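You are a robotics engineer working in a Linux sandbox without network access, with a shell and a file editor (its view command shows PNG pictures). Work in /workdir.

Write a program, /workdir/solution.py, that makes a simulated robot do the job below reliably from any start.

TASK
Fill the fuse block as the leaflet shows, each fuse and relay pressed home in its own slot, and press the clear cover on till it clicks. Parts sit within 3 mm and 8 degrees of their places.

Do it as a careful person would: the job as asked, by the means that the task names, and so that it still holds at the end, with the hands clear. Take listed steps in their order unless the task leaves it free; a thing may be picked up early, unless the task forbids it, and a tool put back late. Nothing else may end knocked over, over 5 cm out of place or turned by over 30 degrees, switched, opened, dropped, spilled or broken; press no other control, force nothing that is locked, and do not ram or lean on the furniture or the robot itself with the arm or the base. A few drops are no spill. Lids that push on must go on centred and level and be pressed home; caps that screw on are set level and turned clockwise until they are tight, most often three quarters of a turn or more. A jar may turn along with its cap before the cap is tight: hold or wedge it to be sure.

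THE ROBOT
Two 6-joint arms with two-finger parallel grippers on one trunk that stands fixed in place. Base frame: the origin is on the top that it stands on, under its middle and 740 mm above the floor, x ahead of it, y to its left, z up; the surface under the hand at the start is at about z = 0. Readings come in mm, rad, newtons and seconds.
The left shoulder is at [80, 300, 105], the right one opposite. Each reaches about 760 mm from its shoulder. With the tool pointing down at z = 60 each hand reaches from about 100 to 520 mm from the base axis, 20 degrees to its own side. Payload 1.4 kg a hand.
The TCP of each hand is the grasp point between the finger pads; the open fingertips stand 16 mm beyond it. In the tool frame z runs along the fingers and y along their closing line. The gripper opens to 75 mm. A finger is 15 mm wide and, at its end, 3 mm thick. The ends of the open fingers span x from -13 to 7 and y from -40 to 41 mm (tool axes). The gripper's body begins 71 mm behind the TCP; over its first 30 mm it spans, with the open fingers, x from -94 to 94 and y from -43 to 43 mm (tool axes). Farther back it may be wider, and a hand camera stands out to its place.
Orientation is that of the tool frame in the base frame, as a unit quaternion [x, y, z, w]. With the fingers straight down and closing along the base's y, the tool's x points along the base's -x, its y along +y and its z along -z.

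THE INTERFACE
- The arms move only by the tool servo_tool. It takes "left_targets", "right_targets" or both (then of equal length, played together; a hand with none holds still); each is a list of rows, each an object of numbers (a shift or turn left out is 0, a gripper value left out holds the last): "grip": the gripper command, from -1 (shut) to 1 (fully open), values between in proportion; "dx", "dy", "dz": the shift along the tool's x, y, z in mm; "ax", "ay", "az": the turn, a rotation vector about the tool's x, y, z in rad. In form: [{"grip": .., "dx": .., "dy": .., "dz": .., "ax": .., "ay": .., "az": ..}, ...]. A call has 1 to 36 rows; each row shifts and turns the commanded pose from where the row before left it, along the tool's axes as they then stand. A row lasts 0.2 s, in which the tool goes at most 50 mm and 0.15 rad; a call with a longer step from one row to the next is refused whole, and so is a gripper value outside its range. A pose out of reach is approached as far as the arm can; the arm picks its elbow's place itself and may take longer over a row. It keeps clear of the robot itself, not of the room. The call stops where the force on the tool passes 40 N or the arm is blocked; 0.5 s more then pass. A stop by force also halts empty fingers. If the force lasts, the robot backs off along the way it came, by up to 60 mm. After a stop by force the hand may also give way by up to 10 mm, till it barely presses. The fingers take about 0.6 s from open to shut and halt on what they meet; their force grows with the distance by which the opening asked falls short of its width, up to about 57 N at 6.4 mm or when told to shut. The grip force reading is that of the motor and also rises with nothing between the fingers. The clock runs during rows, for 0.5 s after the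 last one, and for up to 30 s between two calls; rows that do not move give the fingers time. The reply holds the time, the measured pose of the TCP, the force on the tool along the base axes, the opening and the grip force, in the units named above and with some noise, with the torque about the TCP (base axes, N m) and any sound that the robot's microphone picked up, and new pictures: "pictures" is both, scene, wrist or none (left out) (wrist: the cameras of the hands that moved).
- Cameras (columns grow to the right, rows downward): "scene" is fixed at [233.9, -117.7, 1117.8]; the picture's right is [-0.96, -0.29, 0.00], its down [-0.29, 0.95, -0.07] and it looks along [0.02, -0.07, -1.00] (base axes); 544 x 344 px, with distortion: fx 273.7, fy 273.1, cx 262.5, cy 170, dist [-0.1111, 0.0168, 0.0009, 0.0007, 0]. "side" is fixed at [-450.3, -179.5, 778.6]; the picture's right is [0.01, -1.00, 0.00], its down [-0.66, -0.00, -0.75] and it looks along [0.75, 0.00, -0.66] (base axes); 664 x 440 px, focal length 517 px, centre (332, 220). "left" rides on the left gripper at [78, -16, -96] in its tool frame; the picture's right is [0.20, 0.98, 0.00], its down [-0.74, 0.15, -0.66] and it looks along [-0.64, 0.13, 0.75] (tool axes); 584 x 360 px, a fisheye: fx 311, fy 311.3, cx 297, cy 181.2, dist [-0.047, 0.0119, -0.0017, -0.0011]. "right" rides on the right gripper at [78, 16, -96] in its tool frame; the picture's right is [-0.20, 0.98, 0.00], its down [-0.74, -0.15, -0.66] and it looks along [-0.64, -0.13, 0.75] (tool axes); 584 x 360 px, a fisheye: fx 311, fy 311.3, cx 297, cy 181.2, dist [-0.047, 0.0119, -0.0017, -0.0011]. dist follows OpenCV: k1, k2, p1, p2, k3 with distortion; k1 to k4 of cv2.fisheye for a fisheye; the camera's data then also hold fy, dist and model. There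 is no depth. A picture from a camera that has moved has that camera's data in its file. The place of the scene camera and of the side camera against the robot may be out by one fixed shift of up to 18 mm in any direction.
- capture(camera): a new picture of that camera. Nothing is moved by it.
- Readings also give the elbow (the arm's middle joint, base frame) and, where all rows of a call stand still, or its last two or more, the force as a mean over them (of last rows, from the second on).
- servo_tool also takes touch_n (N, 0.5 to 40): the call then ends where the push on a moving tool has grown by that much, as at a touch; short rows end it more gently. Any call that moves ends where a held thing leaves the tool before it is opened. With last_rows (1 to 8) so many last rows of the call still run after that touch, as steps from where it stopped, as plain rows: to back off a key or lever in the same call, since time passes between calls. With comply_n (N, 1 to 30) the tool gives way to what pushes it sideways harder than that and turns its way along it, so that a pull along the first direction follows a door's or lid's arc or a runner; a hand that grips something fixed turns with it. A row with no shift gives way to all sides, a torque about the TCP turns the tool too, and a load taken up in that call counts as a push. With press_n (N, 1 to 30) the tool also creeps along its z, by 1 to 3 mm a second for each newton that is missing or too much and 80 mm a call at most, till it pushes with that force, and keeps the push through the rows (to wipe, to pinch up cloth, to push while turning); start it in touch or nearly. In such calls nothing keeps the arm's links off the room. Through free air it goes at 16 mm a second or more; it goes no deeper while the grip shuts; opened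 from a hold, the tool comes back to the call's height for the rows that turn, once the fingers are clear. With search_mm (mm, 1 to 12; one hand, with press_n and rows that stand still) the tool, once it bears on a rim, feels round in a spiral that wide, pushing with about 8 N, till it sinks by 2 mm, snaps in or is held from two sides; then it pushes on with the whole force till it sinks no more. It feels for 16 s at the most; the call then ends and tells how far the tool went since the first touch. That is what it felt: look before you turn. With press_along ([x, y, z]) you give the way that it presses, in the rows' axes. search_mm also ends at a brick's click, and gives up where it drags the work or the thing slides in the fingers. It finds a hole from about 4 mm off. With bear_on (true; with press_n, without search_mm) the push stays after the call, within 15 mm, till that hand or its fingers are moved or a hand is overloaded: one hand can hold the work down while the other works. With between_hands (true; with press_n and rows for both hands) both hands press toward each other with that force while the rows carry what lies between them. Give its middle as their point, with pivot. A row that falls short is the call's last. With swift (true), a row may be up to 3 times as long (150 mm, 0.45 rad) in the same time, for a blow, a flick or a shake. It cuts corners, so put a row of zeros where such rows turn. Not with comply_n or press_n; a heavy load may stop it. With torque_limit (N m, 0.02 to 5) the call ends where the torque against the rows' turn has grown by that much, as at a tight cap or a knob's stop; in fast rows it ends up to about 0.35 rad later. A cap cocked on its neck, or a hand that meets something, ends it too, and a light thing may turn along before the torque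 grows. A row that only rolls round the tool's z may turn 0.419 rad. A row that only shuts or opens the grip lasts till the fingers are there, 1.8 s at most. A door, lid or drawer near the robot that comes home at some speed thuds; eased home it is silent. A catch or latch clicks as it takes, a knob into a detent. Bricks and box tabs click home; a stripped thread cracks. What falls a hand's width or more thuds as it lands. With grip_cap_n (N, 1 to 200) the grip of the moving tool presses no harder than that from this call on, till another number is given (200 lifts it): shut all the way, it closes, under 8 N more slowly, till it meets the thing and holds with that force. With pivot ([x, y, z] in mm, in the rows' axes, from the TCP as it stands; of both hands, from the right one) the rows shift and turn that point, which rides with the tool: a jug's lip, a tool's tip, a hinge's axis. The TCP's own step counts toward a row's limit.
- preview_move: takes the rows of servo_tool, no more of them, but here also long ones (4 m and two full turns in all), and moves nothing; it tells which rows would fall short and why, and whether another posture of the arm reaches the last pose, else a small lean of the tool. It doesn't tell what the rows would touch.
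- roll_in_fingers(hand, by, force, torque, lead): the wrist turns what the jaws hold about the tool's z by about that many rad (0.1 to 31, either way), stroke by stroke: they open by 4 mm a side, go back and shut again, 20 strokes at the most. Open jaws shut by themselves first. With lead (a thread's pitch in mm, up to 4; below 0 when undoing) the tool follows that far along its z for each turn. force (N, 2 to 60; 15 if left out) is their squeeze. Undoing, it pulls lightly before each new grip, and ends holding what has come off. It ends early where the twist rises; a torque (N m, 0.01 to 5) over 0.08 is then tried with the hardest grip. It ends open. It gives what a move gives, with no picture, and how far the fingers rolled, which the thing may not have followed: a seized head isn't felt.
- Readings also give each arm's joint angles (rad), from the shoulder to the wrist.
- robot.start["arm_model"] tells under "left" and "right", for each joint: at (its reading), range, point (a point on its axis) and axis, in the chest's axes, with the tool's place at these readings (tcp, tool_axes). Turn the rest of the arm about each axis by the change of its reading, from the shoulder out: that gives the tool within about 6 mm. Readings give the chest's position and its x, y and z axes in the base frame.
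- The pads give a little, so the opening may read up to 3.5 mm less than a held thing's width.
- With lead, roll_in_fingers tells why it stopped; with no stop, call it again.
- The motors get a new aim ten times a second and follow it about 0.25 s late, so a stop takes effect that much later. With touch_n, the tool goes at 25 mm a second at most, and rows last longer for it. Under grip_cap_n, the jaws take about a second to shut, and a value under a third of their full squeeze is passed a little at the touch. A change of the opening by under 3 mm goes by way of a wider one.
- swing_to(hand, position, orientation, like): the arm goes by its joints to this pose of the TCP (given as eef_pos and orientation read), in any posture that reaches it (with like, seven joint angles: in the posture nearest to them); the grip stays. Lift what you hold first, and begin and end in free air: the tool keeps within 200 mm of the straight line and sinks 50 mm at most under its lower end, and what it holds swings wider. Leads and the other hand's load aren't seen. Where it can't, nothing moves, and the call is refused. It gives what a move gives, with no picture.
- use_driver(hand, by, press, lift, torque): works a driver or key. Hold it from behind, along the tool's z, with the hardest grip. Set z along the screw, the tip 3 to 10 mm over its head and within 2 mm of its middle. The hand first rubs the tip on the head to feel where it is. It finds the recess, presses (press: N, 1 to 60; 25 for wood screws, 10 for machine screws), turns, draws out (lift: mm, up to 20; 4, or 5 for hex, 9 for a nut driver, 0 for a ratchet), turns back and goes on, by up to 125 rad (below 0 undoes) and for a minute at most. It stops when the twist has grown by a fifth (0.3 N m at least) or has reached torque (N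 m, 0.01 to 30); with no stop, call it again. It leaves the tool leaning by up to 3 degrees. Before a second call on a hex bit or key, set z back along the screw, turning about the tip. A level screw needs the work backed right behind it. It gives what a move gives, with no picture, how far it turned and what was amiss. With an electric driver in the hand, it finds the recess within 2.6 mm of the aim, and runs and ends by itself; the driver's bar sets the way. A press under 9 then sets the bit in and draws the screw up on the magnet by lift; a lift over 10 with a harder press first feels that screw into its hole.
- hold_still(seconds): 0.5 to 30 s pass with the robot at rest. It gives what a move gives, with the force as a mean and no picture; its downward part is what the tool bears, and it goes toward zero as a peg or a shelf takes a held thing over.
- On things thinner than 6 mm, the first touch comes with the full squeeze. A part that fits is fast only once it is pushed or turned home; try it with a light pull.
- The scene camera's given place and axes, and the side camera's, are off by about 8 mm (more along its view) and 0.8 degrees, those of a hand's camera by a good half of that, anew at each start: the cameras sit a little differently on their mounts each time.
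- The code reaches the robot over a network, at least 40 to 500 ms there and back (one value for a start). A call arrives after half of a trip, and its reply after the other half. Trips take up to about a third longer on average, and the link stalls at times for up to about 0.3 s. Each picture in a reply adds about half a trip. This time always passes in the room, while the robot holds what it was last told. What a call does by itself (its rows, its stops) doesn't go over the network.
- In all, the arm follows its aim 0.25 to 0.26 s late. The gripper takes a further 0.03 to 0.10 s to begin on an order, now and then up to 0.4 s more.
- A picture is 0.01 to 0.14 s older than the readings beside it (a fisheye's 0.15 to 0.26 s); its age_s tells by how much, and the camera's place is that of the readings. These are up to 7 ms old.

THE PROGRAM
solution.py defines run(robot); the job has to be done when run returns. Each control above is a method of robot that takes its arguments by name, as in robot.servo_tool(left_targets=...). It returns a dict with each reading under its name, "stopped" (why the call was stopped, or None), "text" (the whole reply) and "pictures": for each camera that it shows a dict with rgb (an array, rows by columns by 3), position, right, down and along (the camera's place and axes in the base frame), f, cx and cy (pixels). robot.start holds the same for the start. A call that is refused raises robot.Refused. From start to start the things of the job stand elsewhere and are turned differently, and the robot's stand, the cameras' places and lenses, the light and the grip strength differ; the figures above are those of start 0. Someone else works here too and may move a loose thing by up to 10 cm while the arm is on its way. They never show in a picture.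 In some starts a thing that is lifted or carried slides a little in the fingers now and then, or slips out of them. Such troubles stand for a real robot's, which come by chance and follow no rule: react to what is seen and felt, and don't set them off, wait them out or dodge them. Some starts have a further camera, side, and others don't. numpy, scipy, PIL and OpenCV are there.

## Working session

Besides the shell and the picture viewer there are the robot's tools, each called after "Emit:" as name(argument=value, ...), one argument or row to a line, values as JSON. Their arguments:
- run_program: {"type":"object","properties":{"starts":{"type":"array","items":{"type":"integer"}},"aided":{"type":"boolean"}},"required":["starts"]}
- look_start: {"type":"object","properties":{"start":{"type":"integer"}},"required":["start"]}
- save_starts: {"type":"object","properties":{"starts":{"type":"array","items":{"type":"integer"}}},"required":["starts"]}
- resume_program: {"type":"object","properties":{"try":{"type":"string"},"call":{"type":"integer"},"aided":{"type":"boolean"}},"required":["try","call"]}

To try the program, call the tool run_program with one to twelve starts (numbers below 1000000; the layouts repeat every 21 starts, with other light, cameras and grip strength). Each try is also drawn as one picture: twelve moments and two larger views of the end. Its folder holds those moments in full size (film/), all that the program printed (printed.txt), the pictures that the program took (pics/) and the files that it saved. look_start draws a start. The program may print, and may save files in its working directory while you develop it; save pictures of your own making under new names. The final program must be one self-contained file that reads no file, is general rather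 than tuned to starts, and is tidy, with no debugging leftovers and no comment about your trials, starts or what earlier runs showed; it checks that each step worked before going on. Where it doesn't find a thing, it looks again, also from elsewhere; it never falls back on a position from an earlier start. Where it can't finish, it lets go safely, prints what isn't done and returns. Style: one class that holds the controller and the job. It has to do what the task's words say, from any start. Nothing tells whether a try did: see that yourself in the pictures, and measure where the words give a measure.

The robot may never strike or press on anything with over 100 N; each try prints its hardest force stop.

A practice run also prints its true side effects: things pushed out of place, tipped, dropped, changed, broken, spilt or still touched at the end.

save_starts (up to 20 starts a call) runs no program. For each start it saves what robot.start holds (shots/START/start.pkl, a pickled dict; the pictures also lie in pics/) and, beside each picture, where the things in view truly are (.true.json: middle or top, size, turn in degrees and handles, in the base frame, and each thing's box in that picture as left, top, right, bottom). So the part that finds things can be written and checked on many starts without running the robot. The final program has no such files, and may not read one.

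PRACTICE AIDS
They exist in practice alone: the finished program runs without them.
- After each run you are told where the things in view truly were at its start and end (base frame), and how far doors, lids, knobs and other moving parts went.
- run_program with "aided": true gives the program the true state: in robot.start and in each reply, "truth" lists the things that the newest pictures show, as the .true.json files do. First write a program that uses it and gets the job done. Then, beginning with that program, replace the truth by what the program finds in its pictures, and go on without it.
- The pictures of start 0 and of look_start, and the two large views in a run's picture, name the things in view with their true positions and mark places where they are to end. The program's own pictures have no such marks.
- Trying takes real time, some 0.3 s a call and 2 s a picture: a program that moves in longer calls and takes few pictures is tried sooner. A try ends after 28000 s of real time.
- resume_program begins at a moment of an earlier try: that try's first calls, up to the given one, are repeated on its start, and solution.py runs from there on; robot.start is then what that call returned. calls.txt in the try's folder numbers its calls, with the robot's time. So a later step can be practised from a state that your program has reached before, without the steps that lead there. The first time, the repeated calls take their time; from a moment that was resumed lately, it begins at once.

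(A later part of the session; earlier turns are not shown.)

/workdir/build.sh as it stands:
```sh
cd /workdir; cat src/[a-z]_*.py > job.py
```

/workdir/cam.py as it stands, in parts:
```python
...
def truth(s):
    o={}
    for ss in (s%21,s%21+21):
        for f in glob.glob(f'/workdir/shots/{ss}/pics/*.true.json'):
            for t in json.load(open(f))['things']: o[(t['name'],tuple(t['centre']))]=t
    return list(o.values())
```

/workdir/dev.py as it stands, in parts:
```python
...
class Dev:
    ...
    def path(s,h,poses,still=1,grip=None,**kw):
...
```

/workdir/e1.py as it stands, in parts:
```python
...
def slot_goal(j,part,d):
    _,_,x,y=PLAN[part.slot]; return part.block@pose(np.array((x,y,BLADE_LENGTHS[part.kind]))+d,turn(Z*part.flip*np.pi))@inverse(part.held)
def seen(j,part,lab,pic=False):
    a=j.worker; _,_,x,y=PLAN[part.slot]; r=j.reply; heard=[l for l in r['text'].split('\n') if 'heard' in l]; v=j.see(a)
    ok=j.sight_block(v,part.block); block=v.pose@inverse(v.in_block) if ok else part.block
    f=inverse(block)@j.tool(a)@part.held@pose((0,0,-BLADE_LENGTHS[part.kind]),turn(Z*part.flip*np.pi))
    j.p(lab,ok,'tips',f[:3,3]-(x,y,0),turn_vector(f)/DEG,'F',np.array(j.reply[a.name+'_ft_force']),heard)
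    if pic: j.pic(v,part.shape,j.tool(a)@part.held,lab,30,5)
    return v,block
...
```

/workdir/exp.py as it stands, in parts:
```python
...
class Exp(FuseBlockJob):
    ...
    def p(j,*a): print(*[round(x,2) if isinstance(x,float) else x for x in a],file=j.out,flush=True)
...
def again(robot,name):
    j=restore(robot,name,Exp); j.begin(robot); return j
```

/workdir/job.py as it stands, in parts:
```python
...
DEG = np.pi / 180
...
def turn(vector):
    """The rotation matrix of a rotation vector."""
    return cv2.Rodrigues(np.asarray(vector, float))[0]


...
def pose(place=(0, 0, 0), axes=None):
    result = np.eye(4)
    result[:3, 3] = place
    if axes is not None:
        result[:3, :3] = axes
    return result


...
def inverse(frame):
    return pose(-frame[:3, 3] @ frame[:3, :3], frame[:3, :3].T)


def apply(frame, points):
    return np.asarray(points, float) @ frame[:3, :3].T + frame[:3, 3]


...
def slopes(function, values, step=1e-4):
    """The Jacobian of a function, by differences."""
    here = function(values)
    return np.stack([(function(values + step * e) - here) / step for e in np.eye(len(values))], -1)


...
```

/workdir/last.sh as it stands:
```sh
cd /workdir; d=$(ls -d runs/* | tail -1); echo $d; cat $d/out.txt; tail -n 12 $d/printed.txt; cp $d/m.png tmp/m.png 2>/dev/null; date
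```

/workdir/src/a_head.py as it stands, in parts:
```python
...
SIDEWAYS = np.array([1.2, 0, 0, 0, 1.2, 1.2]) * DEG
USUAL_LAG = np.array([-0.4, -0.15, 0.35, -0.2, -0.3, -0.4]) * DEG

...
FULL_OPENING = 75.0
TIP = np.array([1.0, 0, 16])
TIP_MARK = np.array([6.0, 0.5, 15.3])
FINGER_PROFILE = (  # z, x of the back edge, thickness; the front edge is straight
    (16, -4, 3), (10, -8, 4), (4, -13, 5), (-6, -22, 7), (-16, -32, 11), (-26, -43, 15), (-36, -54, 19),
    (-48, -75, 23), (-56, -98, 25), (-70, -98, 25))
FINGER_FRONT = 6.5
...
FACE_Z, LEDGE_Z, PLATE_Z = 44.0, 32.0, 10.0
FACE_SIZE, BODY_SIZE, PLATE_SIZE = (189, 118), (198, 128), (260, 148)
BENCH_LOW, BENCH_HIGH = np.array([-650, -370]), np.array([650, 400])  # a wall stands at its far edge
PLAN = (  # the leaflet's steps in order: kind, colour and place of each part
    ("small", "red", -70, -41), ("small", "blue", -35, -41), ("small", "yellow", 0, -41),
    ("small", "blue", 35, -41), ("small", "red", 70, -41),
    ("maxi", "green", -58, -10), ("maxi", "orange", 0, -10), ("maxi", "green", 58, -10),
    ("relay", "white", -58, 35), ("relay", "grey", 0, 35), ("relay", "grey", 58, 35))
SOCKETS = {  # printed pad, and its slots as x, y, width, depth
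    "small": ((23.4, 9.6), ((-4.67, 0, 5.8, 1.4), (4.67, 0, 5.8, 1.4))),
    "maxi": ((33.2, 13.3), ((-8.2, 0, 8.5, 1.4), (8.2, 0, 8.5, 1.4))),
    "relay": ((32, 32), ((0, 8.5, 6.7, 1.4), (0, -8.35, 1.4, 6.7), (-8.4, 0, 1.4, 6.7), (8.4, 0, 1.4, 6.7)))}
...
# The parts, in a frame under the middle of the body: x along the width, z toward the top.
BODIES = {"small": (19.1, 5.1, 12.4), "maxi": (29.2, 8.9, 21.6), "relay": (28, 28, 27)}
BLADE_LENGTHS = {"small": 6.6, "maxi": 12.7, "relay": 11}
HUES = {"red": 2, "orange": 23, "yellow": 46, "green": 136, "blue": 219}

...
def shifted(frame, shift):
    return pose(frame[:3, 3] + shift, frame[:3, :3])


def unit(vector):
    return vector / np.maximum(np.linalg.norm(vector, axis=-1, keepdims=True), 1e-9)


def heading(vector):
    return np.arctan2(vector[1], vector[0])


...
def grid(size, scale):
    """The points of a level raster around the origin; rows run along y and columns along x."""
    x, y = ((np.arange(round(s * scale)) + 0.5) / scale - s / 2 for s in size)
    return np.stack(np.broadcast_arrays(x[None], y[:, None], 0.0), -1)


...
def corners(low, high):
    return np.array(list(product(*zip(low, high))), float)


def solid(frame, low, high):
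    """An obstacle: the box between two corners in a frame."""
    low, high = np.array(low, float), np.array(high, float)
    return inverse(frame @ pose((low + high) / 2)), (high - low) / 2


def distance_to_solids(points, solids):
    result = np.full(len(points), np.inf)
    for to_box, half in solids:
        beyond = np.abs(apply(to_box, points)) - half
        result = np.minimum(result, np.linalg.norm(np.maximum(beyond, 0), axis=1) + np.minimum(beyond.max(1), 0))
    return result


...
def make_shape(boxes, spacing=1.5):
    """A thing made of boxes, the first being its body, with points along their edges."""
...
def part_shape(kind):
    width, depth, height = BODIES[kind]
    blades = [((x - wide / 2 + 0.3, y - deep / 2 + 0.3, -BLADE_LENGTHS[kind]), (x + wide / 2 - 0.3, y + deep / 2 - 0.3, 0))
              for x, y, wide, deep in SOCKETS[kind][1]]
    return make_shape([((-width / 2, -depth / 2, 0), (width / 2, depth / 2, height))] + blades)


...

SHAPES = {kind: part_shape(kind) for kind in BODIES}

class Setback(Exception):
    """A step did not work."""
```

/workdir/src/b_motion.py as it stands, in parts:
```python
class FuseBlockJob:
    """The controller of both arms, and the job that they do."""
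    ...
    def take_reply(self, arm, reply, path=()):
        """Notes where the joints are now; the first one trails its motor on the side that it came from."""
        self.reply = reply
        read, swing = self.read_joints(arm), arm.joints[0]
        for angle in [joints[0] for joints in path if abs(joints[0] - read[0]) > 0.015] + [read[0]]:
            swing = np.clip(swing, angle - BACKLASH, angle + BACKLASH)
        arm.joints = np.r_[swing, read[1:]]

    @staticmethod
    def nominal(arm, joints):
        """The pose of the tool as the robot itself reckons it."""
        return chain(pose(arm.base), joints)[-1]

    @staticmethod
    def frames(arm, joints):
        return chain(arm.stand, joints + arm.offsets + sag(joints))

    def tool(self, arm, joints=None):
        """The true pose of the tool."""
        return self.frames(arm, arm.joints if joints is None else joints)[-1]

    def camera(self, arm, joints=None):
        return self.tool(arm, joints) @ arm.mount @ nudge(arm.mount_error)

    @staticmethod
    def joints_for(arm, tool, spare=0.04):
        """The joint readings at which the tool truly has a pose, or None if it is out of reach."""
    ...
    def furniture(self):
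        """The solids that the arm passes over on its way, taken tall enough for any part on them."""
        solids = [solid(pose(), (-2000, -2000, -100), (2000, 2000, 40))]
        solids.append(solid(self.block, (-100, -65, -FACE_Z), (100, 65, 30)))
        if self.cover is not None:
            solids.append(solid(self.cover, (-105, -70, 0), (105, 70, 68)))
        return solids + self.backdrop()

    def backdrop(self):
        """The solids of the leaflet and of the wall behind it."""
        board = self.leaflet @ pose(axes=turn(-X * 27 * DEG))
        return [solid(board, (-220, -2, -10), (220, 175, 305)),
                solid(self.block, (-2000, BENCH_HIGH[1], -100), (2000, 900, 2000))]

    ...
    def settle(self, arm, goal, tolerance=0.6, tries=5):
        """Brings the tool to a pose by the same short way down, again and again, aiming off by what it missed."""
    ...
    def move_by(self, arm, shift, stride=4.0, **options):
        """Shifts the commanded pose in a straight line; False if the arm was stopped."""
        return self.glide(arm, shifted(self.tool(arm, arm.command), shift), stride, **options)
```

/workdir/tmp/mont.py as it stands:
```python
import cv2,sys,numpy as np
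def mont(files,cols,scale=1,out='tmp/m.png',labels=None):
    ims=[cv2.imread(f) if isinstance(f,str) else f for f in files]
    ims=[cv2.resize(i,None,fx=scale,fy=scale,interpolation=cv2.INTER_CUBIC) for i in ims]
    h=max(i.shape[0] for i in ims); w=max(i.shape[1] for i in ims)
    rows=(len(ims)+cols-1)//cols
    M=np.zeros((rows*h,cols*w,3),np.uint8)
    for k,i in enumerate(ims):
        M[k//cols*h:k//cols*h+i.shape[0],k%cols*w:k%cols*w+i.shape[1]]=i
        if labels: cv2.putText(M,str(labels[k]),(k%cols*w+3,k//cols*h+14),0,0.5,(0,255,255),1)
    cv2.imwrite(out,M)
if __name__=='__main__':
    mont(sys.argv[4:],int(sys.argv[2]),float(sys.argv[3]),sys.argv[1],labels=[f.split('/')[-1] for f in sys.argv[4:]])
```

View /workdir/tmp/m.png

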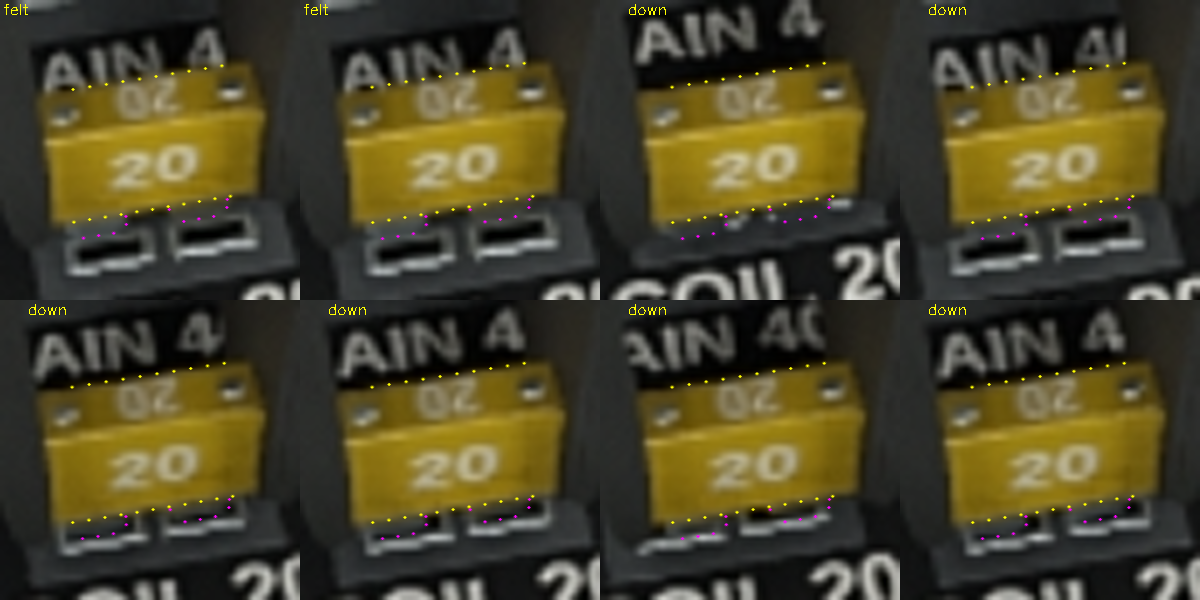

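```bash
cd /workdir && cat >> e1.py <<'EOF'
K=np.array([80,80,80,10,10,10.])*1000
def give(j,a,point,force):
    local=apply(inverse(j.tool(a)),point); J=slopes(lambda q: apply(j.tool(a,q),local),a.joints)
    return J.T@force/K, J
def own_press(j,part,F,rows=6,base=None):
    a=j.worker; tip=apply(j.tool(a)@part.held,(0,0,-BLADE_LENGTHS[part.kind])); dq,J=give(j,a,tip,-Z*F)
    base=a.command if base is None else base
    j.send(a,list(np.linspace(a.command,base+dq,rows+1)[1:]),still=3)
    f=np.array(j.reply[a.name+'_ft_force']); j.p('    press',F,'dq',(a.command-a.joints)/DEG,'tau/K',-J.T@f/K/DEG)
EOF
cat > solution.py <<'EOF'
import sys; sys.path.insert(0,'/workdir')
from e1 import *
def run(robot):
    j=again(robot,'/workdir/runs/017_start10/s3.pkl'); a=j.worker; part=j.part
    old=j.send
    def send(arm,path,still=0,**o):
        r=old(arm,path,still,**o); h=[l for l in j.reply['text'].split('\n') if 'heard' in l]
        if h or not r: j.p('      ',h,j.reply['stopped'])
        return r
    j.send=send
    for d in ((2.5,0),(-1.5,0),(0,0)):
        g=slot_goal(j,part,(*d,1.5)); j.settle(a,g,0.35); j.p('by readings',(apply(j.tool(a),TIP)-apply(g,TIP))@j.block[:3,:3]); seen(j,part,'above %s'%(d,)); up=a.command
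        j.move_by(a,-5*Z,1,still=1); base=a.command; seen(j,part,'   down')
        for F in (6,12,20):
            own_press(j,part,F,4,base); seen(j,part,'   F%d'%F)
        j.send(a,list(np.linspace(a.command,up,5)[1:]),still=2); seen(j,part,'   eased')
        for k in range(3): j.move_by(a,12*Z,3,still=1); seen(j,part,'   pulled')
EOF
```

```text
(no output)
```

Emit:
resume_program(
  try="017_start10",
  call=61,
)

```text
start 10: the program ran to its end; ended at 230 s after 65 calls; force stops 0; side effects: fb small is still touched; picture: runs/018_start10/film.png
truly, at the start (base frame, mm): red small fuse middle [175.0, 104.0, 10.0], turned -43.0 degrees; blue small fuse middle [375.0, -5.0, 10.0], turned -67.0 degrees; yellow small fuse middle [156.0, -106.0, 10.0], turned -125.0 degrees; blue small fuse middle [93.0, -99.0, 10.0], turned -39.0 degrees; red small fuse middle [283.0, 1.0, 10.0], turned 143.0 degrees; green maxi fuse middle [387.0, -65.0, 5.0], turned -149.0 degrees; orange maxi fuse middle [264.0, -371.0, 5.0], turned -163.0 degrees; green maxi fuse middle [111.0, -51.0, 5.0], turned 40.0 degrees; white cube relay middle [281.0, -301.0, 19.0], turned 118.0 degrees; grey cube relay middle [574.0, -218.0, 19.0], turned -126.0 degrees; grey cube relay middle [417.0, -430.0, 19.0], turned -123.0 degrees; clear fuse cover middle [645.0, -380.0, 33.0], turned 131.0 degrees; relay holder middle [534.0, -442.0, 9.0], turned -45.0 degrees; leaflet middle [564.0, -21.0, 133.0], turned -45.0 degrees; fuse holder middle [180.0, -32.0, 9.0], turned -45.0 degrees
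truly, at the end (base frame, mm): red small fuse middle [175.0, 104.0, 10.0], turned -43.0 degrees; blue small fuse middle [375.0, -5.0, 10.0], turned -67.0 degrees; yellow small fuse middle [346.0, -249.0, 85.0], turned 136.0 degrees; blue small fuse middle [93.0, -99.0, 10.0], turned -39.0 degrees; red small fuse middle [283.0, 1.0, 10.0], turned 143.0 degrees; green maxi fuse middle [387.0, -65.0, 5.0], turned -149.0 degrees; orange maxi fuse middle [264.0, -371.0, 5.0], turned -163.0 degrees; green maxi fuse middle [111.0, -51.0, 5.0], turned 40.0 degrees; white cube relay middle [281.0, -301.0, 19.0], turned 118.0 degrees; grey cube relay middle [574.0, -218.0, 19.0], turned -126.0 degrees; grey cube relay middle [417.0, -430.0, 19.0], turned -123.0 degrees; clear fuse cover middle [645.0, -380.0, 33.0], turned 131.0 degrees; relay holder middle [534.0, -442.0, 9.0], turned -45.0 degrees; fuse holder middle [180.0, -32.0, 9.0], turned -45.0 degrees; leaflet middle [564.0, -21.0, 133.0], turned -45.0 degrees; pin holder middle [-336.0, 647.0, 10.0], turned -45.0 degrees
```

```bash
cd /workdir; sh last.sh; head -8 runs/017_start10/calls.txt
```

```text
runs/018_start10
by readings [ 0.65  0.42 -0.01]
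above (2.5, 0) False tips [3.09 0.37 1.49] [ 0.22  0.09 -0.07] F [-0.4  0.8  0.3] []
   down False tips [ 2.08  0.35 -1.1 ] [ 0.37  0.28 -0.19] F [ 1.3 -0.4  2.7] []
    press 6 dq [-0.26  1.48  1.24 -2.   -0.43 -0.81] tau/K [ 0.03  1.39  1.09 -0.88 -0.96  0.07]
   F6 False tips [ 1.69  0.76 -2.07] [ 0.36  0.4  -0.47] F [ 0.2 -0.4  7. ] []
    press 12 dq [-0.26  2.61  1.8  -3.32 -0.81 -0.76] tau/K [-0.03  2.31  1.67 -2.61 -1.16 -0.08]
   F12 False tips [ 0.64  0.83 -3.96] [ 0.43  0.71 -0.38] F [ 0.1  1.1 11.6] []
       ['heard: snap'] None
    press 20 dq [-0.26  3.6   2.82 -5.18 -1.53 -0.96] tau/K [-0.01  3.78  2.5  -6.18 -1.97 -0.3 ]
   F20 False tips [ 0.24  0.94 -7.65] [ 0.1   1.02 -0.5 ] F [-0.1  0.4 19. ] ['heard: snap']
   eased False tips [ 0.49 -0.68 -6.17] [-0.1   0.77 -0.49] F [-0.6  0.2 -2.7] []
       ['heard: pop'] None
   pulled True tips [-0.11 -0.8   2.47] [-0.59  1.2  -0.31] F [ 0.6  0.9 -2.8] ['heard: pop']
   pulled True tips [ 0.77  0.31 19.25] [ 0.09  0.78 -0.11] F [-1.  -0.3 -0.8] []
   pulled True tips [ 1.01  0.3  31.47] [0.03 0.93 0.07] F [ 0.   0.5 -1. ] []
by readings [-0.62  1.03  0.06]
above (-1.5, 0) True tips [-2.45  0.92  1.43] [-0.04  0.1   0.3 ] F [0.6 1.5 0.8] []
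   down True tips [-2.77  0.04 -0.25] [-0.14  0.14  0.3 ] F [1.  0.6 4.1] []
    press 6 dq [-0.42  1.28  1.49 -2.12 -0.91 -0.41] tau/K [-0.06  1.9   1.96  2.46 -1.03  0.37]
   F6 True tips [-1.34  0.14 -1.55] [0.06 0.   0.28] F [2.1 1.1 8.4] []
       ['heard: snap'] None
    press 12 dq [-0.33  2.    1.83 -2.73 -1.68 -0.62] tau/K [ 0.01  2.37  2.1   0.36 -1.59  0.27]
   F12 False tips [-0.95  1.38 -6.97] [0.07 0.11 0.07] F [ 2.7  0.7 12. ] ['heard: snap']
    press 20 dq [-0.33  3.6   2.89 -4.79 -2.61 -0.78] tau/K [-0.    3.93  3.23 -1.36 -2.48  0.24]
   F20 False tips [-1.13  1.55 -7.41] [ 0.11  0.14 -0.04] F [ 2.4  0.7 19. ] []
   eased False tips [-1.5  -0.32 -6.09] [-0.2   0.11 -0.04] F [-2.  -1.  -3.9] []
       ['heard: pop'] None
   pulled True tips [-2.9  -4.26  3.13] [-1.24  0.78 -0.23] F [-1.8 -0.7 -4. ] ['heard: pop']
   pulled True tips [-1.55 -2.06 20.49] [-0.42  0.35 -0.12] F [-1.2  1.  -1.5] []
   pulled True tips [-1.48 -1.86 32.8 ] [-0.55  0.42 -0.08] F [ 0.2  0.  -0.8] []
by readings [-0.25  0.2  -0.09]
above (0, 0) True tips [-0.22  0.1   1.06] [0.1  0.12 0.  ] F [-1.2  0.8  1.1] []
   down True tips [-0.23  0.1  -0.46] [ 0.18  0.03 -0.04] F [1.  0.4 2.8] []
    press 6 dq [-0.56  1.54  1.14 -1.78 -0.87 -0.85] tau/K [-0.03  1.68  1.38 -0.7  -0.93  0.07]
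   F6 True tips [-0.27  0.12 -2.28] [ 0.24 -0.07 -0.28] F [ 0.9 -0.5  8.5] []
       ['heard: snap'] None
    press 12 dq [-0.48  2.16  1.61 -2.72 -1.31 -0.88] tau/K [-0.01  2.23  1.51 -3.45 -1.25 -0.14]
   F12 False tips [-0.58  0.87 -7.29] [ 0.14  0.39 -0.35] F [-0.9  0.3 10.9] ['heard: snap']
    press 20 dq [-0.41  3.69  2.76 -4.96 -2.04 -0.97] tau/K [-0.35  3.84  2.7  -4.9  -0.46 -0.48]
   F20 False tips [-0.6  1.  -7.7] [ 0.16  0.54 -0.43] F [-0.3  0.6 19. ] []
   eased False tips [-0.56 -0.66 -6.05] [-0.07  0.41 -0.31] F [-3.3  0.1 -4.2] []
       ['heard: pop'] None
   pulled True tips [-1.14 -1.83  3.19] [-0.62  0.94 -0.35] F [-0.3 -0.1 -2.5] ['heard: pop']
   pulled True tips [-0.15 -0.64 20.19] [-0.05  0.68 -0.22] F [ 2.2  1.3 -0.3] []
   pulled True tips [-0.11 -0.59 31.56] [-0.09  0.69 -0.22] F [ 0.1 -0.4 -2. ] []
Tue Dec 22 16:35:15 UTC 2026
1 3.4 s servo_tool
2 5.3 s servo_tool
3 13.7 s servo_tool
4 16.9 s servo_tool
5 18.0 s servo_tool
6 21.2 s servo_tool
7 22.1 s servo_tool
8 25.8 s servo_tool
```

```bash
cd /workdir
python3 - <<'EOF'
import sys; sys.path[:0]=['/workdir']
from devutil import *
from cam import truth
for s in range(21):
    T=truth(s); h=[t for t in T if t['name']=='fuse holder'][0]; B=pose((*h['centre'][:2],0),turn(Z*h['yaw']*DEG))@pose((270,4,0))
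    base=min((np.array([60,300.]),np.array([60,-300.])),key=lambda b:np.linalg.norm(b-B[:2,3]))
    f=lambda n:[(tuple(apply(inverse(B),t['centre'])[:2].round().astype(int).tolist()),int(t['yaw']-h['yaw'])) for t in T if n in t['name']]
    c=[t for t in T if 'cover' in t['name']]
    far=[(t['name'].split()[1],int(np.linalg.norm(t['centre'][:2]-base)),int(np.linalg.norm(t['centre'][:2]-base*(1,-1))),t['tilt']) for t in T if ('relay' in t['name'] or 'fuse' in t['name']) and 'holder' not in t['name'] and not 130<np.linalg.norm(t['centre'][:2]-base)<480]
    print(s,int(h['yaw']),int(np.linalg.norm(B[:2,3]-base)),f('relay holder'),f('cover'),far)
print([t for t in truth(10) if 'holder' in t['name'] or 'cover' in t['name']])
EOF
ls runs/015_start10/pics | head -30 | tr '\n' ' '; python3 tmp/mont.py tmp/m.png 2 1.05 $(ls runs/015_start10/pics/*right.png | sed -n '3p;5p;7p;9p')
```

```text
0 -45 286 [((270, -44), 0)] [((235, 98), 20)] [('maxi', 560, 130, 90), ('cube', 549, 889, 0), ('fuse', 482, 726, 0)]
1 -90 237 [((270, -44), 0)] [((284, 177), -14)] [('small', 80, 577, 0), ('small', 560, 303, 0), ('maxi', 526, 364, 90)]
2 -90 261 [((270, -44), 0)] [((356, 109), 190)] [('maxi', 530, 420, 90), ('maxi', 570, 234, 90)]
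3 -45 323 [((270, -44), 0)] [((333, 116), 18)] [('cube', 502, 759, 0), ('fuse', 635, 923, 0)]
4 -38 357 [((264, -119), -7)] [((240, 34), 176)] [('cube', 596, 944, 90), ('fuse', 549, 818, 0)]
5 -97 211 [((273, 46), 7)] [((239, 264), 209)] [('small', 577, 297, 0), ('small', 514, 336, 90), ('maxi', 595, 422, 90), ('maxi', 485, 397, 90), ('cube', 119, 642, 0)]
6 -45 323 [((270, -44), 0)] [((319, 94), 182)] [('cube', 507, 703, 0), ('fuse', 611, 910, 0)]
7 -45 301 [((271, -44), 0)] [((358, 125), -111)] [('maxi', 483, 263, 90), ('fuse', 621, 897, 0)]
8 -45 323 [((270, -44), 0)] [((323, 111), -27)] [('small', 513, 650, 0), ('maxi', 490, 248, 90), ('cube', 517, 714, 0), ('fuse', 623, 912, 0)]
9 -45 323 [((270, -44), 0)] [((286, 105), 1)] [('cube', 484, 713, 0), ('fuse', 591, 876, 0)]
10 -45 323 [((270, -44), 0)] [((305, 79), 176)] [('cube', 520, 729, 0), ('fuse', 590, 897, 0)]
11 -45 301 [((271, -44), 0)] [((268, 101), 2)] [('maxi', 518, 291, 90), ('cube', 589, 997, 0), ('fuse', 540, 808, 0)]
12 -90 261 [((296, -22), -4)] [((304, 192), -81)] [('maxi', 545, 237, 90), ('cube', 120, 625, 0), ('fuse', 494, 934, 0)]
13 -45 323 [((270, -44), 0)] [((328, 147), -97)] [('small', 494, 622, 0), ('cube', 506, 801, 0), ('fuse', 650, 917, 0)]
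14 -90 249 [((270, -44), 0)] [((296, 228), 25)] [('small', 126, 636, 0), ('maxi', 106, 588, 90), ('maxi', 525, 1033, 90), ('cube', 502, 273, 0), ('fuse', 572, 555, 0)]
15 -45 323 [((270, -44), 0)] [((355, 156), -134)] [('cube', 538, 1009, 0), ('fuse', 677, 944, 0)]
16 -90 307 [((270, -44), 0)] [((346, 229), -83)] [('small', 497, 181, 0), ('small', 511, 487, 0), ('maxi', 621, 450, 90), ('maxi', 617, 362, 90), ('fuse', 506, 902, 0)]
17 -45 323 [((270, -44), 0)] [((323, 111), -15)] [('fuse', 624, 913, 0)]
18 -90 261 [((270, -44), 0)] [((347, 208), 100)] [('fuse', 529, 980, 0)]
19 -90 237 [((270, -44), 0)] [((309, 128), 78)] [('maxi', 111, 537, 90)]
20 -45 323 [((270, -44), 0)] [((277, 120), -5)] [('cube', 499, 842, 0), ('fuse', 595, 867, 0)]
[{'name': 'clear fuse cover', 'centre': [645.0, -380.0, 33.0], 'size': [197.0, 127.0, 66.0], 'yaw': 131.0, 'tilt': 0, 'foot_top_z': [0.0, 66.0], 'box': [-39, 183, -17, 252]}, {'name': 'relay holder', 'centre': [534.0, -442.0, 9.0], 'size': [200.0, 56.0, 18.0], 'yaw': -45.0, 'tilt': 0, 'foot_top_z': [0.0, 18.0]}, {'name': 'fuse holder', 'centre': [180.0, -32.0, 9.0], 'size': [200.0, 92.0, 18.0], 'yaw': -45.0, 'tilt': 0, 'foot_top_z': [0.0, 18.0]}]
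000_left.json 000_left.png 000_right.json 000_right.png 000_scene.json 000_scene.png 000_side.json 000_side.png 010_right.json 010_right.png 012_right.json 012_right.png 016_right.json 016_right.png 018_right.json 018_right.png 021_right.json 021_right.png 024_right.json 024_right.png 027_right.json 027_right.png 030_right.json 030_right.png 032_right.json 032_right.png 035_right.json 035_right.png 041_right.json 041_right.png 
```

View /workdir/tmp/m.png

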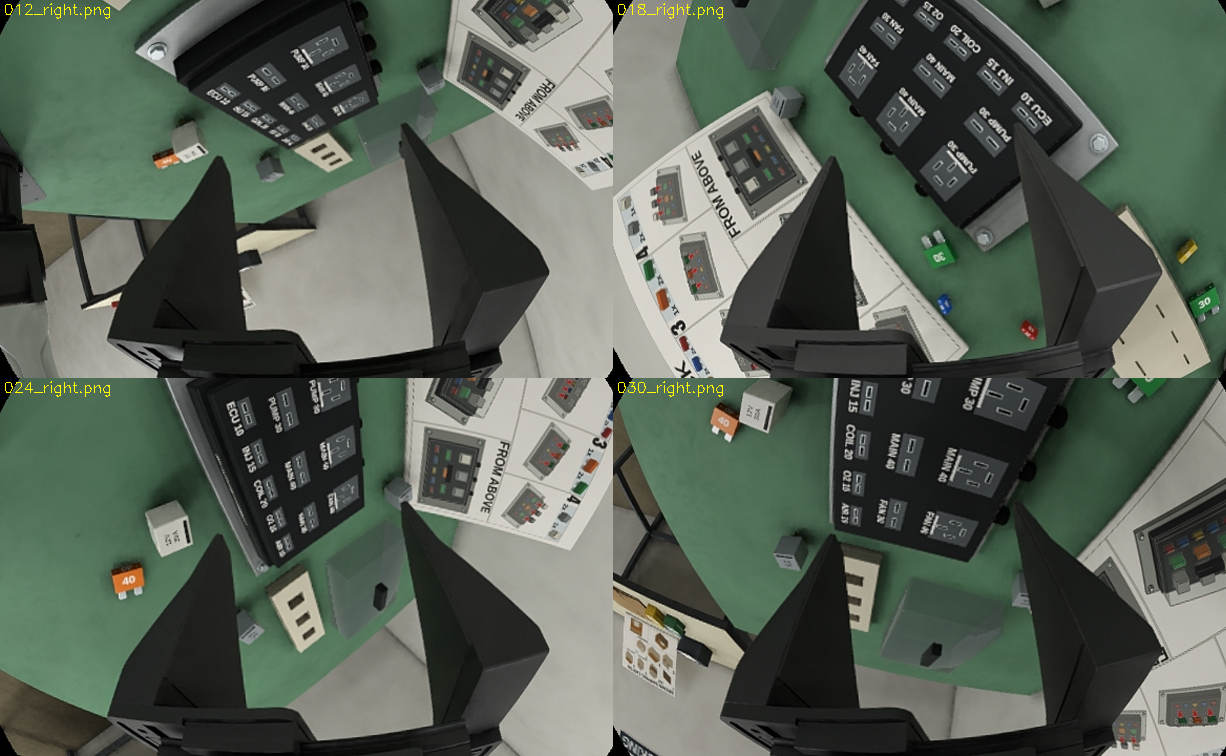

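```bash
cd /workdir && python3 - <<'EOF'
s=open('src/a_head.py').read()
s=s.replace("TIP_MARK = np.array([6.0, 0.5, 15.3])\n","")
s=s.replace("USUAL_LAG =","STIFFNESS = np.array([80e3, 80e3, 80e3, 10e3, 10e3, 10e3])  # N mm per rad\nUSUAL_LAG =")
s=s.replace('''BODIES = {"small": (19.1, 5.1, 12.4), "maxi": (29.2, 8.9, 21.6), "relay": (28, 28, 27)}
BLADE_LENGTHS = {"small": 6.6, "maxi": 12.7, "relay": 11}
''','''# The cover's handle counts as its body.
BODIES = {"small": (19.1, 5.1, 12.4), "maxi": (29.2, 8.9, 21.6), "relay": (28, 28, 27), "cover": (60, 12, 18)}
BLADE_LENGTHS = {"small": 6.6, "maxi": 12.7, "relay": 11}
LID = (197, 127, 48)
HOLDERS = ((200, 92, 18), (200, 56, 18))
''')
s=s.replace('''    width, depth, height = BODIES[kind]
    blades = [((x - wide / 2 + 0.3, y - deep / 2 + 0.3, -BLADE_LENGTHS[kind]), (x + wide / 2 - 0.3, y + deep / 2 - 0.3, 0))
              for x, y, wide, deep in SOCKETS[kind][1]]
    return make_shape([((-width / 2, -depth / 2, 0), (width / 2, depth / 2, height))] + blades)
''','''    if kind == "cover":
        return make_shape([box(BODIES[kind]), box(LID, (0, 0, -LID[2]))])
    length = BLADE_LENGTHS[kind]
    return make_shape([box(BODIES[kind])] + [box((wide - 0.6, deep - 0.6, length), (x, y, -length))
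                                             for x, y, wide, deep in SOCKETS[kind][1]])
''')
s=s.replace('''def solid(frame, low, high):''','''def box(size, foot=(0, 0, 0)):
    """The two corners of a box that stands on a point."""
    return np.array([(-0.5, -0.5, 0), (0.5, 0.5, 1)]) * size + foot


def solid(frame, low, high):''')
s=s.replace('''SHAPES = {kind''','''def slant(frame):
    """How far a tool's fingers are from pointing straight down."""
    return np.arccos(np.clip(-frame[2, 2], -1, 1))


def finger_edges():
    """Points along the edges of one finger, with its pad at y = 0."""
    z, back, thickness = np.array(FINGER_PROFILE[::-1], float).T
    levels = np.r_[np.arange(16, -14, -3), np.arange(-14, -48, -4), -48, -50, -52, -54, -56, -70]
    backs, thick = np.interp(levels, z, back), np.interp(levels, z, thickness)
    points = [np.c_[backs, share * thick, levels] for share in (0, 0.5, 1)]
    points += [np.c_[np.full(len(levels), FINGER_FRONT), share * thick, levels] for share in (0, 1)]
    return np.vstack(points + [TIP, TIP + thick[0] * Y])


FINGER = finger_edges()
SHAPES = {kind''')
open('src/a_head.py','w').write(s)

s=open('src/b_motion.py').read()
i=s.index("    @staticmethod\n    def finger_points"); k=s.index("    @staticmethod\n    def link_balls")
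s=s[:i]+'''    @staticmethod
    def hand_points(arm, opening):
        """Points on the outside of the gripper and its camera, in the tool frame."""
        finger = FINGER + opening / 2 * Y
        body = [(x, y, z) for x in np.linspace(-92, 8, 5) for y in np.linspace(-43, 43, 7) for z in (-68, -95)]
        stalk = np.linspace((-10, 0, -105), arm.mount[:3, 3], 5)
        housing = apply(arm.mount, corners((-13, -13, -22), (13, 13, 3)))
        return np.vstack([finger, finger * (1, -1, 1), body, stalk, housing])

'''+s[k:]
s=s.replace('''        if self.cover is not None:
            solids.append(solid(self.cover, (-105, -70, 0), (105, 70, 68)))
''','''        if self.cover and not self.cover.carried:
            solids.append(solid(self.cover.frame, (-105, -70, -LID[2]), (105, 70, 20)))
''')
open('src/b_motion.py','w').write(s)
EOF
cat > src/g_plan.py <<'EOF'
    # ---- Planning how to hold a part and where to take it ----

    def fixtures(self):
        """The frames and boxes of the block and the holders: what a part may lie on."""
        boxes = [box((*PLATE_SIZE, PLATE_Z), -FACE_Z * Z), box((*BODY_SIZE, LEDGE_Z), -FACE_Z * Z),
                 box((*FACE_SIZE, FACE_Z), -FACE_Z * Z), box((130, 30, 18), (0, 66, -31))]
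        boxes += [box((14, 14, 17), (x, y, -FACE_Z)) for x in (-117, 117) for y in (-60, 60)]
        return [(self.block, each) for each in boxes] + [(each.frame, each.shape.boxes[0]) for each in self.holders]

    def obstacles(self, part):
        """The solids that the hand must miss when it takes a part, widened a little for what is not known."""
        solids = [solid(pose(), (-2000, -2000, -100), (2000, 2000, 0))] + self.backdrop()
        solids += [solid(frame, low - (2, 2, 0), high + (2, 2, 0)) for frame, (low, high) in self.fixtures()]
        for other in self.parts + [self.cover] * bool(self.cover):
            low, high = other.shape.corners.min(0), other.shape.corners.max(0)
            if other is part:
                solids += [solid(part.frame, *part.shape.boxes[1])] * (part is self.cover)
            elif other is self.cover:
                solids += [solid(other.frame, low - 6, high + 6) for low, high in other.shape.boxes]
            elif other.sure:
                solids.append(solid(other.frame, low - 2, high + 2))
            else:
                reach = np.linalg.norm(other.shape.size) / 2 + 3
                middle = apply(other.frame, other.shape.middle)
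                solids.append(solid(pose(middle), (-reach, -reach, -middle[2]), (reach, reach, np.ptp(other.shape.corners[:, 2]) - middle[2])))
        return solids

    @staticmethod
    def resting(shape, axes, place):
        """The pose of a part that rests with the given axes, its body's middle above a place."""
        return pose(place - axes @ shape.middle * (1, 1, 0) - (shape.corners @ axes[2]).min() * Z, axes)

    @staticmethod
    def ways_to_hold(frame):
        """Tool axes in a part's frame, with the jaws on two opposite faces and the fingers coming from above."""
        for axis, sign in product(range(3), (1, -1)):
            closing, first = sign * np.eye(3)[axis], np.roll(np.eye(3)[axis], 1)
            for angle in np.arange(0, 360, 5) * DEG if abs(frame[2, axis]) < 0.6 else ():
                along = np.cos(angle) * first + np.sin(angle) * np.roll(first, 1)
                if frame[2, :3] @ along < -0.55:
                    yield np.stack([np.cross(closing, along), closing, along], 1)

    @staticmethod
    def grip(part, axes, frames):
        """The tool's pose in a part's frame: deep on the body, but above what the part rests on in each frame."""
        shape = part.shape
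        place = shape.middle - axes @ (TIP - (5 + shape.size[2] / 9) * Z)
        tips = FINGER[FINGER[:, 2] > 3] * (1, 0, 1) @ axes.T
        for frame in frames:
            up = frame[2, :3]
            floor = (shape.corners[:8] @ up).min() + (1.5 + shape.size[2] / 12) * (up[2] > 0.9)
            place = place + up * max(0.0, floor - ((tips + place) @ up).min())
        return pose(place, axes)

    def opening_for(self, arm, tool, width, solids, spare=0.0):
        """The widest useful opening with which the hand is clear at a pose and can rise from it, or None."""
        joints = self.joints_for(arm, tool, 0.04 + spare / 40)
        if joints is None or self.joints_for(arm, shifted(tool, 45 * Z)) is None:
            return None
        near = [each for each in solids if np.linalg.norm(np.maximum(np.abs(apply(each[0], tool[:3, 3])) - each[1], 0)) < 330]
        for play in (14, 10, 7, 5):
            hand = self.hand_points(arm, min(width + play + spare, FULL_OPENING))
            gaps = self.gaps(arm, joints, near, hand)
            needed = np.full(len(gaps), 4.0 + spare)
            needed[:len(hand)] = np.linalg.norm((hand - TIP) * (1, 0, 1), axis=1) * (0.035 + spare / 100) - 0.8
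            if (gaps > needed).all():
                return min(width + play, FULL_OPENING)
        return None

    def find_move(self, arm, part, frame, targets, solids, spare=0.0):
        """The easiest move that takes a part from a pose to one of the targets, or None."""
        options = []
        for axes in self.ways_to_hold(frame):
            axis = int(np.abs(axes[:, 1]).argmax())
            if part.shape.size[axis] > FULL_OPENING - 8:
                continue
            for target in targets:
                ends = frame, target.frame
                if slant(target.frame[:3, :3] @ axes) > 57 * DEG or target.home and axis == 2:
                    continue
                grip = self.grip(part, axes, ends)
                joints = [self.joints_for(arm, end @ grip, 0.04 + spare / 40) for end in ends]
                if joints[0] is not None and joints[1] is not None:
                    cost = sum(4 * slant(end @ grip) ** 2 + 0.03 * each[5] ** 4 + 0.3 * max(0, 1 - each[2]) for end, each in zip(ends, joints))
                    cost += {"cover": (1, 0, 9), "relay": (0, 0, 3)}.get(part.kind, (0, 1, 3))[axis]
                    options.append(Record(arm=arm, axes=axes, grip=grip, target=target, width=part.shape.size[axis], cost=cost))
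        for move in sorted(options, key=lambda move: move.cost)[:40]:
            move.opening = self.opening_for(arm, frame @ move.grip, move.width, solids, spare)
            move.release = move.opening and self.opening_for(arm, move.target.frame @ move.grip, move.width, solids, spare)
            if move.release:
                return move
        return None

    def free_places(self, part, solids):
        """Places where a part can be put down in the working arm's reach: on the block's face, then on the mat."""
        reach = np.linalg.norm(np.ptp(part.shape.corners, axis=0)) / 2 + 12
        face = apply(self.block, [(x, 33, 0) for x in (0, -30, 30, -55, 55)] if part.kind in ("small", "maxi") else np.zeros((0, 3)))
        mat = apply(self.block, grid((900, 600), 1 / 30).reshape(-1, 3)) * (1, 1, 0)
        local, out = apply(inverse(self.block), mat)[:, :2], np.linalg.norm((mat - self.worker.base)[:, :2], axis=1)
        mat = mat[(local > BENCH_LOW + 90).all(1) & (out > 190) & (out < 400) & (mat[:, 0] > 90) & (np.hypot(mat[:, 0], mat[:, 1]) > 140)]
        room = np.minimum(distance_to_solids(mat + 5 * Z, solids[1:]), 110)
        mat = mat[np.argsort(-room)][:(room > reach).sum()]
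        chosen = list(face[distance_to_solids(face + (reach + 1) * Z, solids) > reach - 1])
        for place in mat:
            if all(np.linalg.norm(place - other) > 50 for other in chosen) and len(chosen) < 16:
                chosen.append(place)
        return chosen

    def next_targets(self, part, frame, slot, places):
        """The poses that bring a part nearer to its slot: the slot itself, or else lying or standing on the mat."""
        flips = (0,) if part.kind == "relay" else (0, np.pi)
        homes = [Record(frame=self.block @ slot @ pose(axes=turn(Z * flip)), home=True) for flip in flips]
        if frame[2, 2] > 0.6 or frame[2, 2] > -0.6 and part.kind != "relay":
            return homes
        axes = [turn(X * np.pi / 2), turn(-X * np.pi / 2)] if frame[2, 2] < -0.6 else [np.eye(3)]
        return [Record(frame=self.resting(part.shape, turn(Z * yaw) @ each, place), home=False)
                for place in [place for place in places if place[2] < 1][:4] for each in axes
                for yaw in heading(place - self.worker.base) + np.arange(4) * np.pi / 2]

    def plan(self, part, slot):
        """The next move for a part: onward if that can be done, or else to a place from which it can."""
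        solids = self.obstacles(part)
        places = self.free_places(part, solids)
        move = self.find_move(self.worker, part, part.frame, self.next_targets(part, part.frame, slot, places), solids)
        if move:
            return move
        up = np.eye(3)[np.abs(part.frame[2, :3]).argmax()]
        up = part.frame[:3, :3] @ up * np.sign(part.frame[2, :3] @ up)
        level = turn(unit(np.cross(up, Z)) * np.arccos(np.clip(up[2], -1, 1))) @ part.frame[:3, :3]
        for arm in (self.worker, self.helper):
            if not any(self.opening_for(arm, part.frame @ self.grip(part, axes, [part.frame]), np.abs(axes[:, 1]) @ part.shape.size, solids)
                       for axes in self.ways_to_hold(part.frame)):
                continue
            fallback = None
            for place in places:
                moves = []
                for yaw in np.arange(0, 360, 15) * DEG:
                    stage = Record(frame=self.resting(part.shape, turn(Z * yaw) @ level, place), home=False)
                    first = self.find_move(arm, part, part.frame, [stage], solids)
                    onward = first and self.find_move(self.worker, part, stage.frame, self.next_targets(part, stage.frame, slot, places), solids, 4)
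                    if onward:
                        moves.append((first.cost + onward.cost, yaw, first))
                    elif first and (fallback is None or first.cost < fallback.cost):
                        fallback = first
                if moves:
                    return min(moves)[2]
            if fallback:
                return fallback
        raise Setback("neither hand can take hold of it")

EOF
sh build.sh; cat > tmp/t_plan.py <<'EOF'
import sys; sys.path[:0]=['/workdir']
from devutil import *
from cam import truth
def world(s):
    st=pickle.load(open(f'shots/{s}/start.pkl','rb')); j=FuseBlockJob(Record(start=st)); T=truth(s); R=pickle.load(open('tmp/bl.pkl','rb'))
    h=[t for t in T if t['name']=='fuse holder'][0]; j.block=pose((*h['centre'][:2],44),turn(Z*h['yaw']*DEG))@pose((270,4,0))
    if s in(4,5): j.block=R[s][0]
    L=[t for t in T if t['name']=='leaflet'][0]; j.leaflet=pose((*L['centre'][:2],0),turn(Z*L['yaw']*DEG))@pose((0,-96.5,0))
    j.worker,j.helper=sorted(j.arms,key=lambda arm: np.linalg.norm(j.block[:3,3]-arm.base))
    j.helper.command=np.array([-j.helper.sign*1.95,-0.4,1.7,1.3,0,0]); j.worker.command=np.array([-j.worker.sign*1.95,-0.4,1.7,1.3,0,0])
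    load_truth(j,T,np.eye(4)); return j
if __name__=='__main__':
  for s in map(int,sys.argv[1:]):
    j=world(s); o=[]; t0=time.time()
    for kind,colour,x,y in PLAN+(('cover','black',0,0),):
        c=[p for p in j.parts+[j.cover] if p and p.kind==kind and p.colour==colour and not p.home]
        if not c: o.append('--'); continue
        p=c[0]; slot=pose((x,y,36*(kind=='cover'))); txt=kind[0]+colour[0]+':'
        for k in range(5):
            t1=time.time()
            try: m=j.plan(p,slot)
            except Setback: txt+='FAIL'; break
            txt+='%s%s%d/%d%s'%('H' if m.arm is j.helper else '','xyz'[np.abs(m.axes[:,1]).argmax()],round(slant(p.frame@m.grip)/DEG),round(slant(m.target.frame@m.grip)/DEG),'' if m.target.home else ('F,' if m.target.frame[2,3]>40 else 'T,'))
            if time.time()-t1>5: txt+='(%ds)'%(time.time()-t1)
            p.frame=m.target.frame
            if m.target.home: break
        p.home=True; p.frame=j.block@slot; o.append(txt)
    print(s,' '.join(o),round(time.time()-t0),flush=True)
EOF
cat >> devutil.py <<'EOF'
def load_truth(j,T,M):
    j.parts=[]; j.holders=[]
    for t in T:
        n=t['name']; R=turn(Z*t['yaw']*DEG)@turn(X*t['tilt']*DEG)
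        if n in('fuse holder','relay holder'):
            j.holders.append(Record(frame=M@pose((*t['centre'][:2],0),R),shape=make_shape([box(HOLDERS[n[0]=='r'])]))); continue
        if n=='leaflet' or 'holder' in n or not ('fuse' in n or 'relay' in n): continue
        colour,kind=n.split()[:2]; kind={'cube':'relay','fuse':'cover'}.get(kind,kind); S=SHAPES[kind]; cm=(S.corners.min(0)+S.corners.max(0))/2
        f=pose(np.array(t['centre'])-R@cm,R); low=apply(f,S.corners)[:,2].min(); f[2,3]-=low-min((0,10,18),key=lambda z:abs(z-low)) if min(abs(low-z) for z in (0,10,18))<1.5 else 0
        p=Record(kind=kind,colour='black' if kind=='cover' else colour,shape=S,frame=M@f,sure=True,home=False,carried=False,views=[])
        if kind=='cover': j.cover=p
        else: j.parts.append(p)
EOF
(python3 tmp/t_plan.py 0 1 2 3 4 5 6 7 8 9 10 > tmp/a.txt 2>&1 & timeout 560 python3 tmp/t_plan.py 11 12 13 14 15 16 17 18 19 20 > tmp/b.txt 2>&1; wait); cat tmp/a.txt tmp/b.txt
```

```text
0 sr:x0/0 sb:x0/0 sy:FAIL sb:y0/0 sr:y0/0 mg:x7/15 mo:z30/30T,(7s)x35/55 mg:x0/0F,x40/50 rw:x0/0 rg:x0/0 rg:y25/25T,x0/0 cb:y15/15 10
1 sr:x10/10 sb:y5/5 sy:x30/30 sb:x0/0 sr:x0/0 mg:x0/0F,x40/50 mo:z20/20F,x40/50 mg:x5/5F,x35/55 rw:y0/0 rg:y0/0 rg:y0/0 cb:y0/0 4
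2 sr:z20/20F,x35/55 sb:x0/0 sy:x0/0F,(34s)x45/45T,x0/0F,x40/50 sb:x0/0 sr:x0/0 mg:x15/15F,x40/50 mo:x35/35F,x45/45 mg:x5/5F,x40/50 rw:x5/5 rg:y0/0 rg:x0/0 cb:y10/10 45
3 sr:x0/0 sb:x5/5F,x40/50 sy:x35/35F,(5s)x45/45 sb:x0/0 sr:x0/0 mg:x10/10F,x35/55 mo:x10/10F,x40/50 mg:x35/55 rw:y20/20 rg:y5/5 rg:y0/0 cb:y50/50 9
4 sr:x0/0 sb:x0/0F,x40/50 sy:x0/0 sb:x0/0 sr:FAIL mg:x0/0F,x40/50 mo:x0/0F,x40/50 mg:x0/0F,x40/50 rw:FAIL rg:x0/0 rg:x50/40T,y0/0 cb:y35/35 5
5 sr:x30/30 sb:x10/10 sy:x0/0 sb:Hx5/5T,(12s)x0/0F,x40/50 sr:z15/15T,(55s)x35/55 mg:z40/40F,x45/45 mo:FAIL mg:x5/5F,x40/50 rw:y0/0 rg:y0/0 rg:x5/5 cb:y15/15 72
6 sr:x0/0 sb:x0/0 sy:x0/0 sb:x0/0 sr:x0/0 mg:x0/0F,x35/55 mo:x35/55 mg:x10/10F,x35/55 rw:x0/0 rg:y0/0 rg:y20/20 cb:y50/50 2
7 sr:x5/5 sb:x10/10 sy:y0/0 sb:x10/10 sr:x0/0 mg:x0/0F,x40/50 mo:x0/0F,x40/50 mg:x0/0F,x35/55 rw:y5/5 rg:y0/0 rg:x0/0 cb:y50/50 3
8 sr:z0/0F,x35/55 sb:x20/20 sy:x0/0 sb:x20/20 sr:y0/0 mg:x10/10F,x40/50 mo:x0/0F,x40/50 mg:x5/5F,x40/50 rw:x5/5 rg:y20/20 rg:x0/0 cb:x50/50 6
9 sr:x0/0 sb:x0/0 sy:x0/0 sb:x0/0 sr:x0/0 mg:x0/0F,x40/50 mo:FAIL mg:x5/5F,x40/50 rw:x0/0 rg:x0/0 rg:x5/5 cb:y45/45 3
10 sr:x0/0 sb:y10/10 sy:x0/0 sb:x0/0 sr:x0/0 mg:x0/0F,x40/50 mo:x0/0F,x45/45 mg:z10/10F,(12s)x40/50 rw:y0/0 rg:x25/25 rg:x0/0 cb:y45/45 16
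11 sr:x15/15 sb:x0/0 sy:x0/0 sb:x0/0F,x40/50 sr:x0/0 mg:x0/0F,x40/50 mo:x20/20F,x40/50 mg:x35/55 rw:y35/35T,x0/0 rg:x0/0 rg:x0/0 cb:y35/35 4
12 sr:x0/0 sb:x0/0 sy:FAIL sb:x0/0 sr:FAIL mg:z25/25F,x40/50 mo:x5/5F,x40/50 mg:x0/0F,x40/50 rw:y0/0 rg:x0/0 rg:x50/40T,x0/0 cb:y20/20 4
13 sr:x5/5 sb:x15/15 sy:x0/0 sb:x0/0 sr:x0/0 mg:x35/55 mo:x10/10F,x45/45 mg:x15/15F,x45/45 rw:x20/20 rg:x0/0 rg:x0/0 cb:FAIL 5
14 sr:x0/0 sb:x0/0 sy:x0/0 sb:x0/0 sr:x0/0 mg:x35/55 mo:x5/5F,x40/50 mg:z20/20F,x40/50 rw:x10/10 rg:y0/0 rg:x0/0 cb:x55/55 2
15 sr:x0/0 sb:x0/0 -- sb:x0/0 sr:x40/50 mg:x10/10F,x40/50 mo:x9/10F,x40/50 mg:x35/55 rw:x0/0 rg:y25/25 rg:y5/5T,x0/0 cb:y55/55 3
16 sr:x15/15 sb:x25/25 sy:x0/0 sb:x0/0 sr:y0/0 mg:x40/40F,x45/45 mo:z40/40F,x40/50 mg:FAIL rw:y0/0 rg:y0/0 rg:x0/0 cb:y20/20 3
17 sr:x0/0 sb:y0/0 sy:x0/0 sb:x0/0 sr:x20/20 mg:x1/0 mo:x35/55 mg:x0/0F,x40/50 rw:x0/0 rg:y5/5 rg:y15/15 cb:x55/55 1
18 sr:x0/0 sb:x0/0 sy:x5/5 sb:x0/0 sr:x0/0 mg:x0/0F,x40/50 mo:x0/0F,x40/50 mg:x6/5F,x40/50 rw:y10/10 rg:y0/0 rg:y0/0 cb:y30/30 4
19 sr:x15/15 sb:x0/0 sy:x0/0 sb:x15/15 sr:x5/5 mg:FAIL mo:x0/0F,x40/50 mg:x0/0F,x40/50 rw:y0/0 rg:x0/0 rg:x0/0T,(54s)x0/0T,(50s)x0/0T,(50s)x0/0T,(54s)x0/0T,(56s) cb:y0/0 271
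20 sr:x0/0 sb:x5/5 sy:x0/0 sb:x0/0 sr:x10/10F,x35/55 mg:x10/10F,x40/50 mo:x0/0F,x40/50 mg:z0/0F,(8s)x40/50 rw:x10/10 rg:y0/0 rg:x15/15 cb:y50/50 11
```

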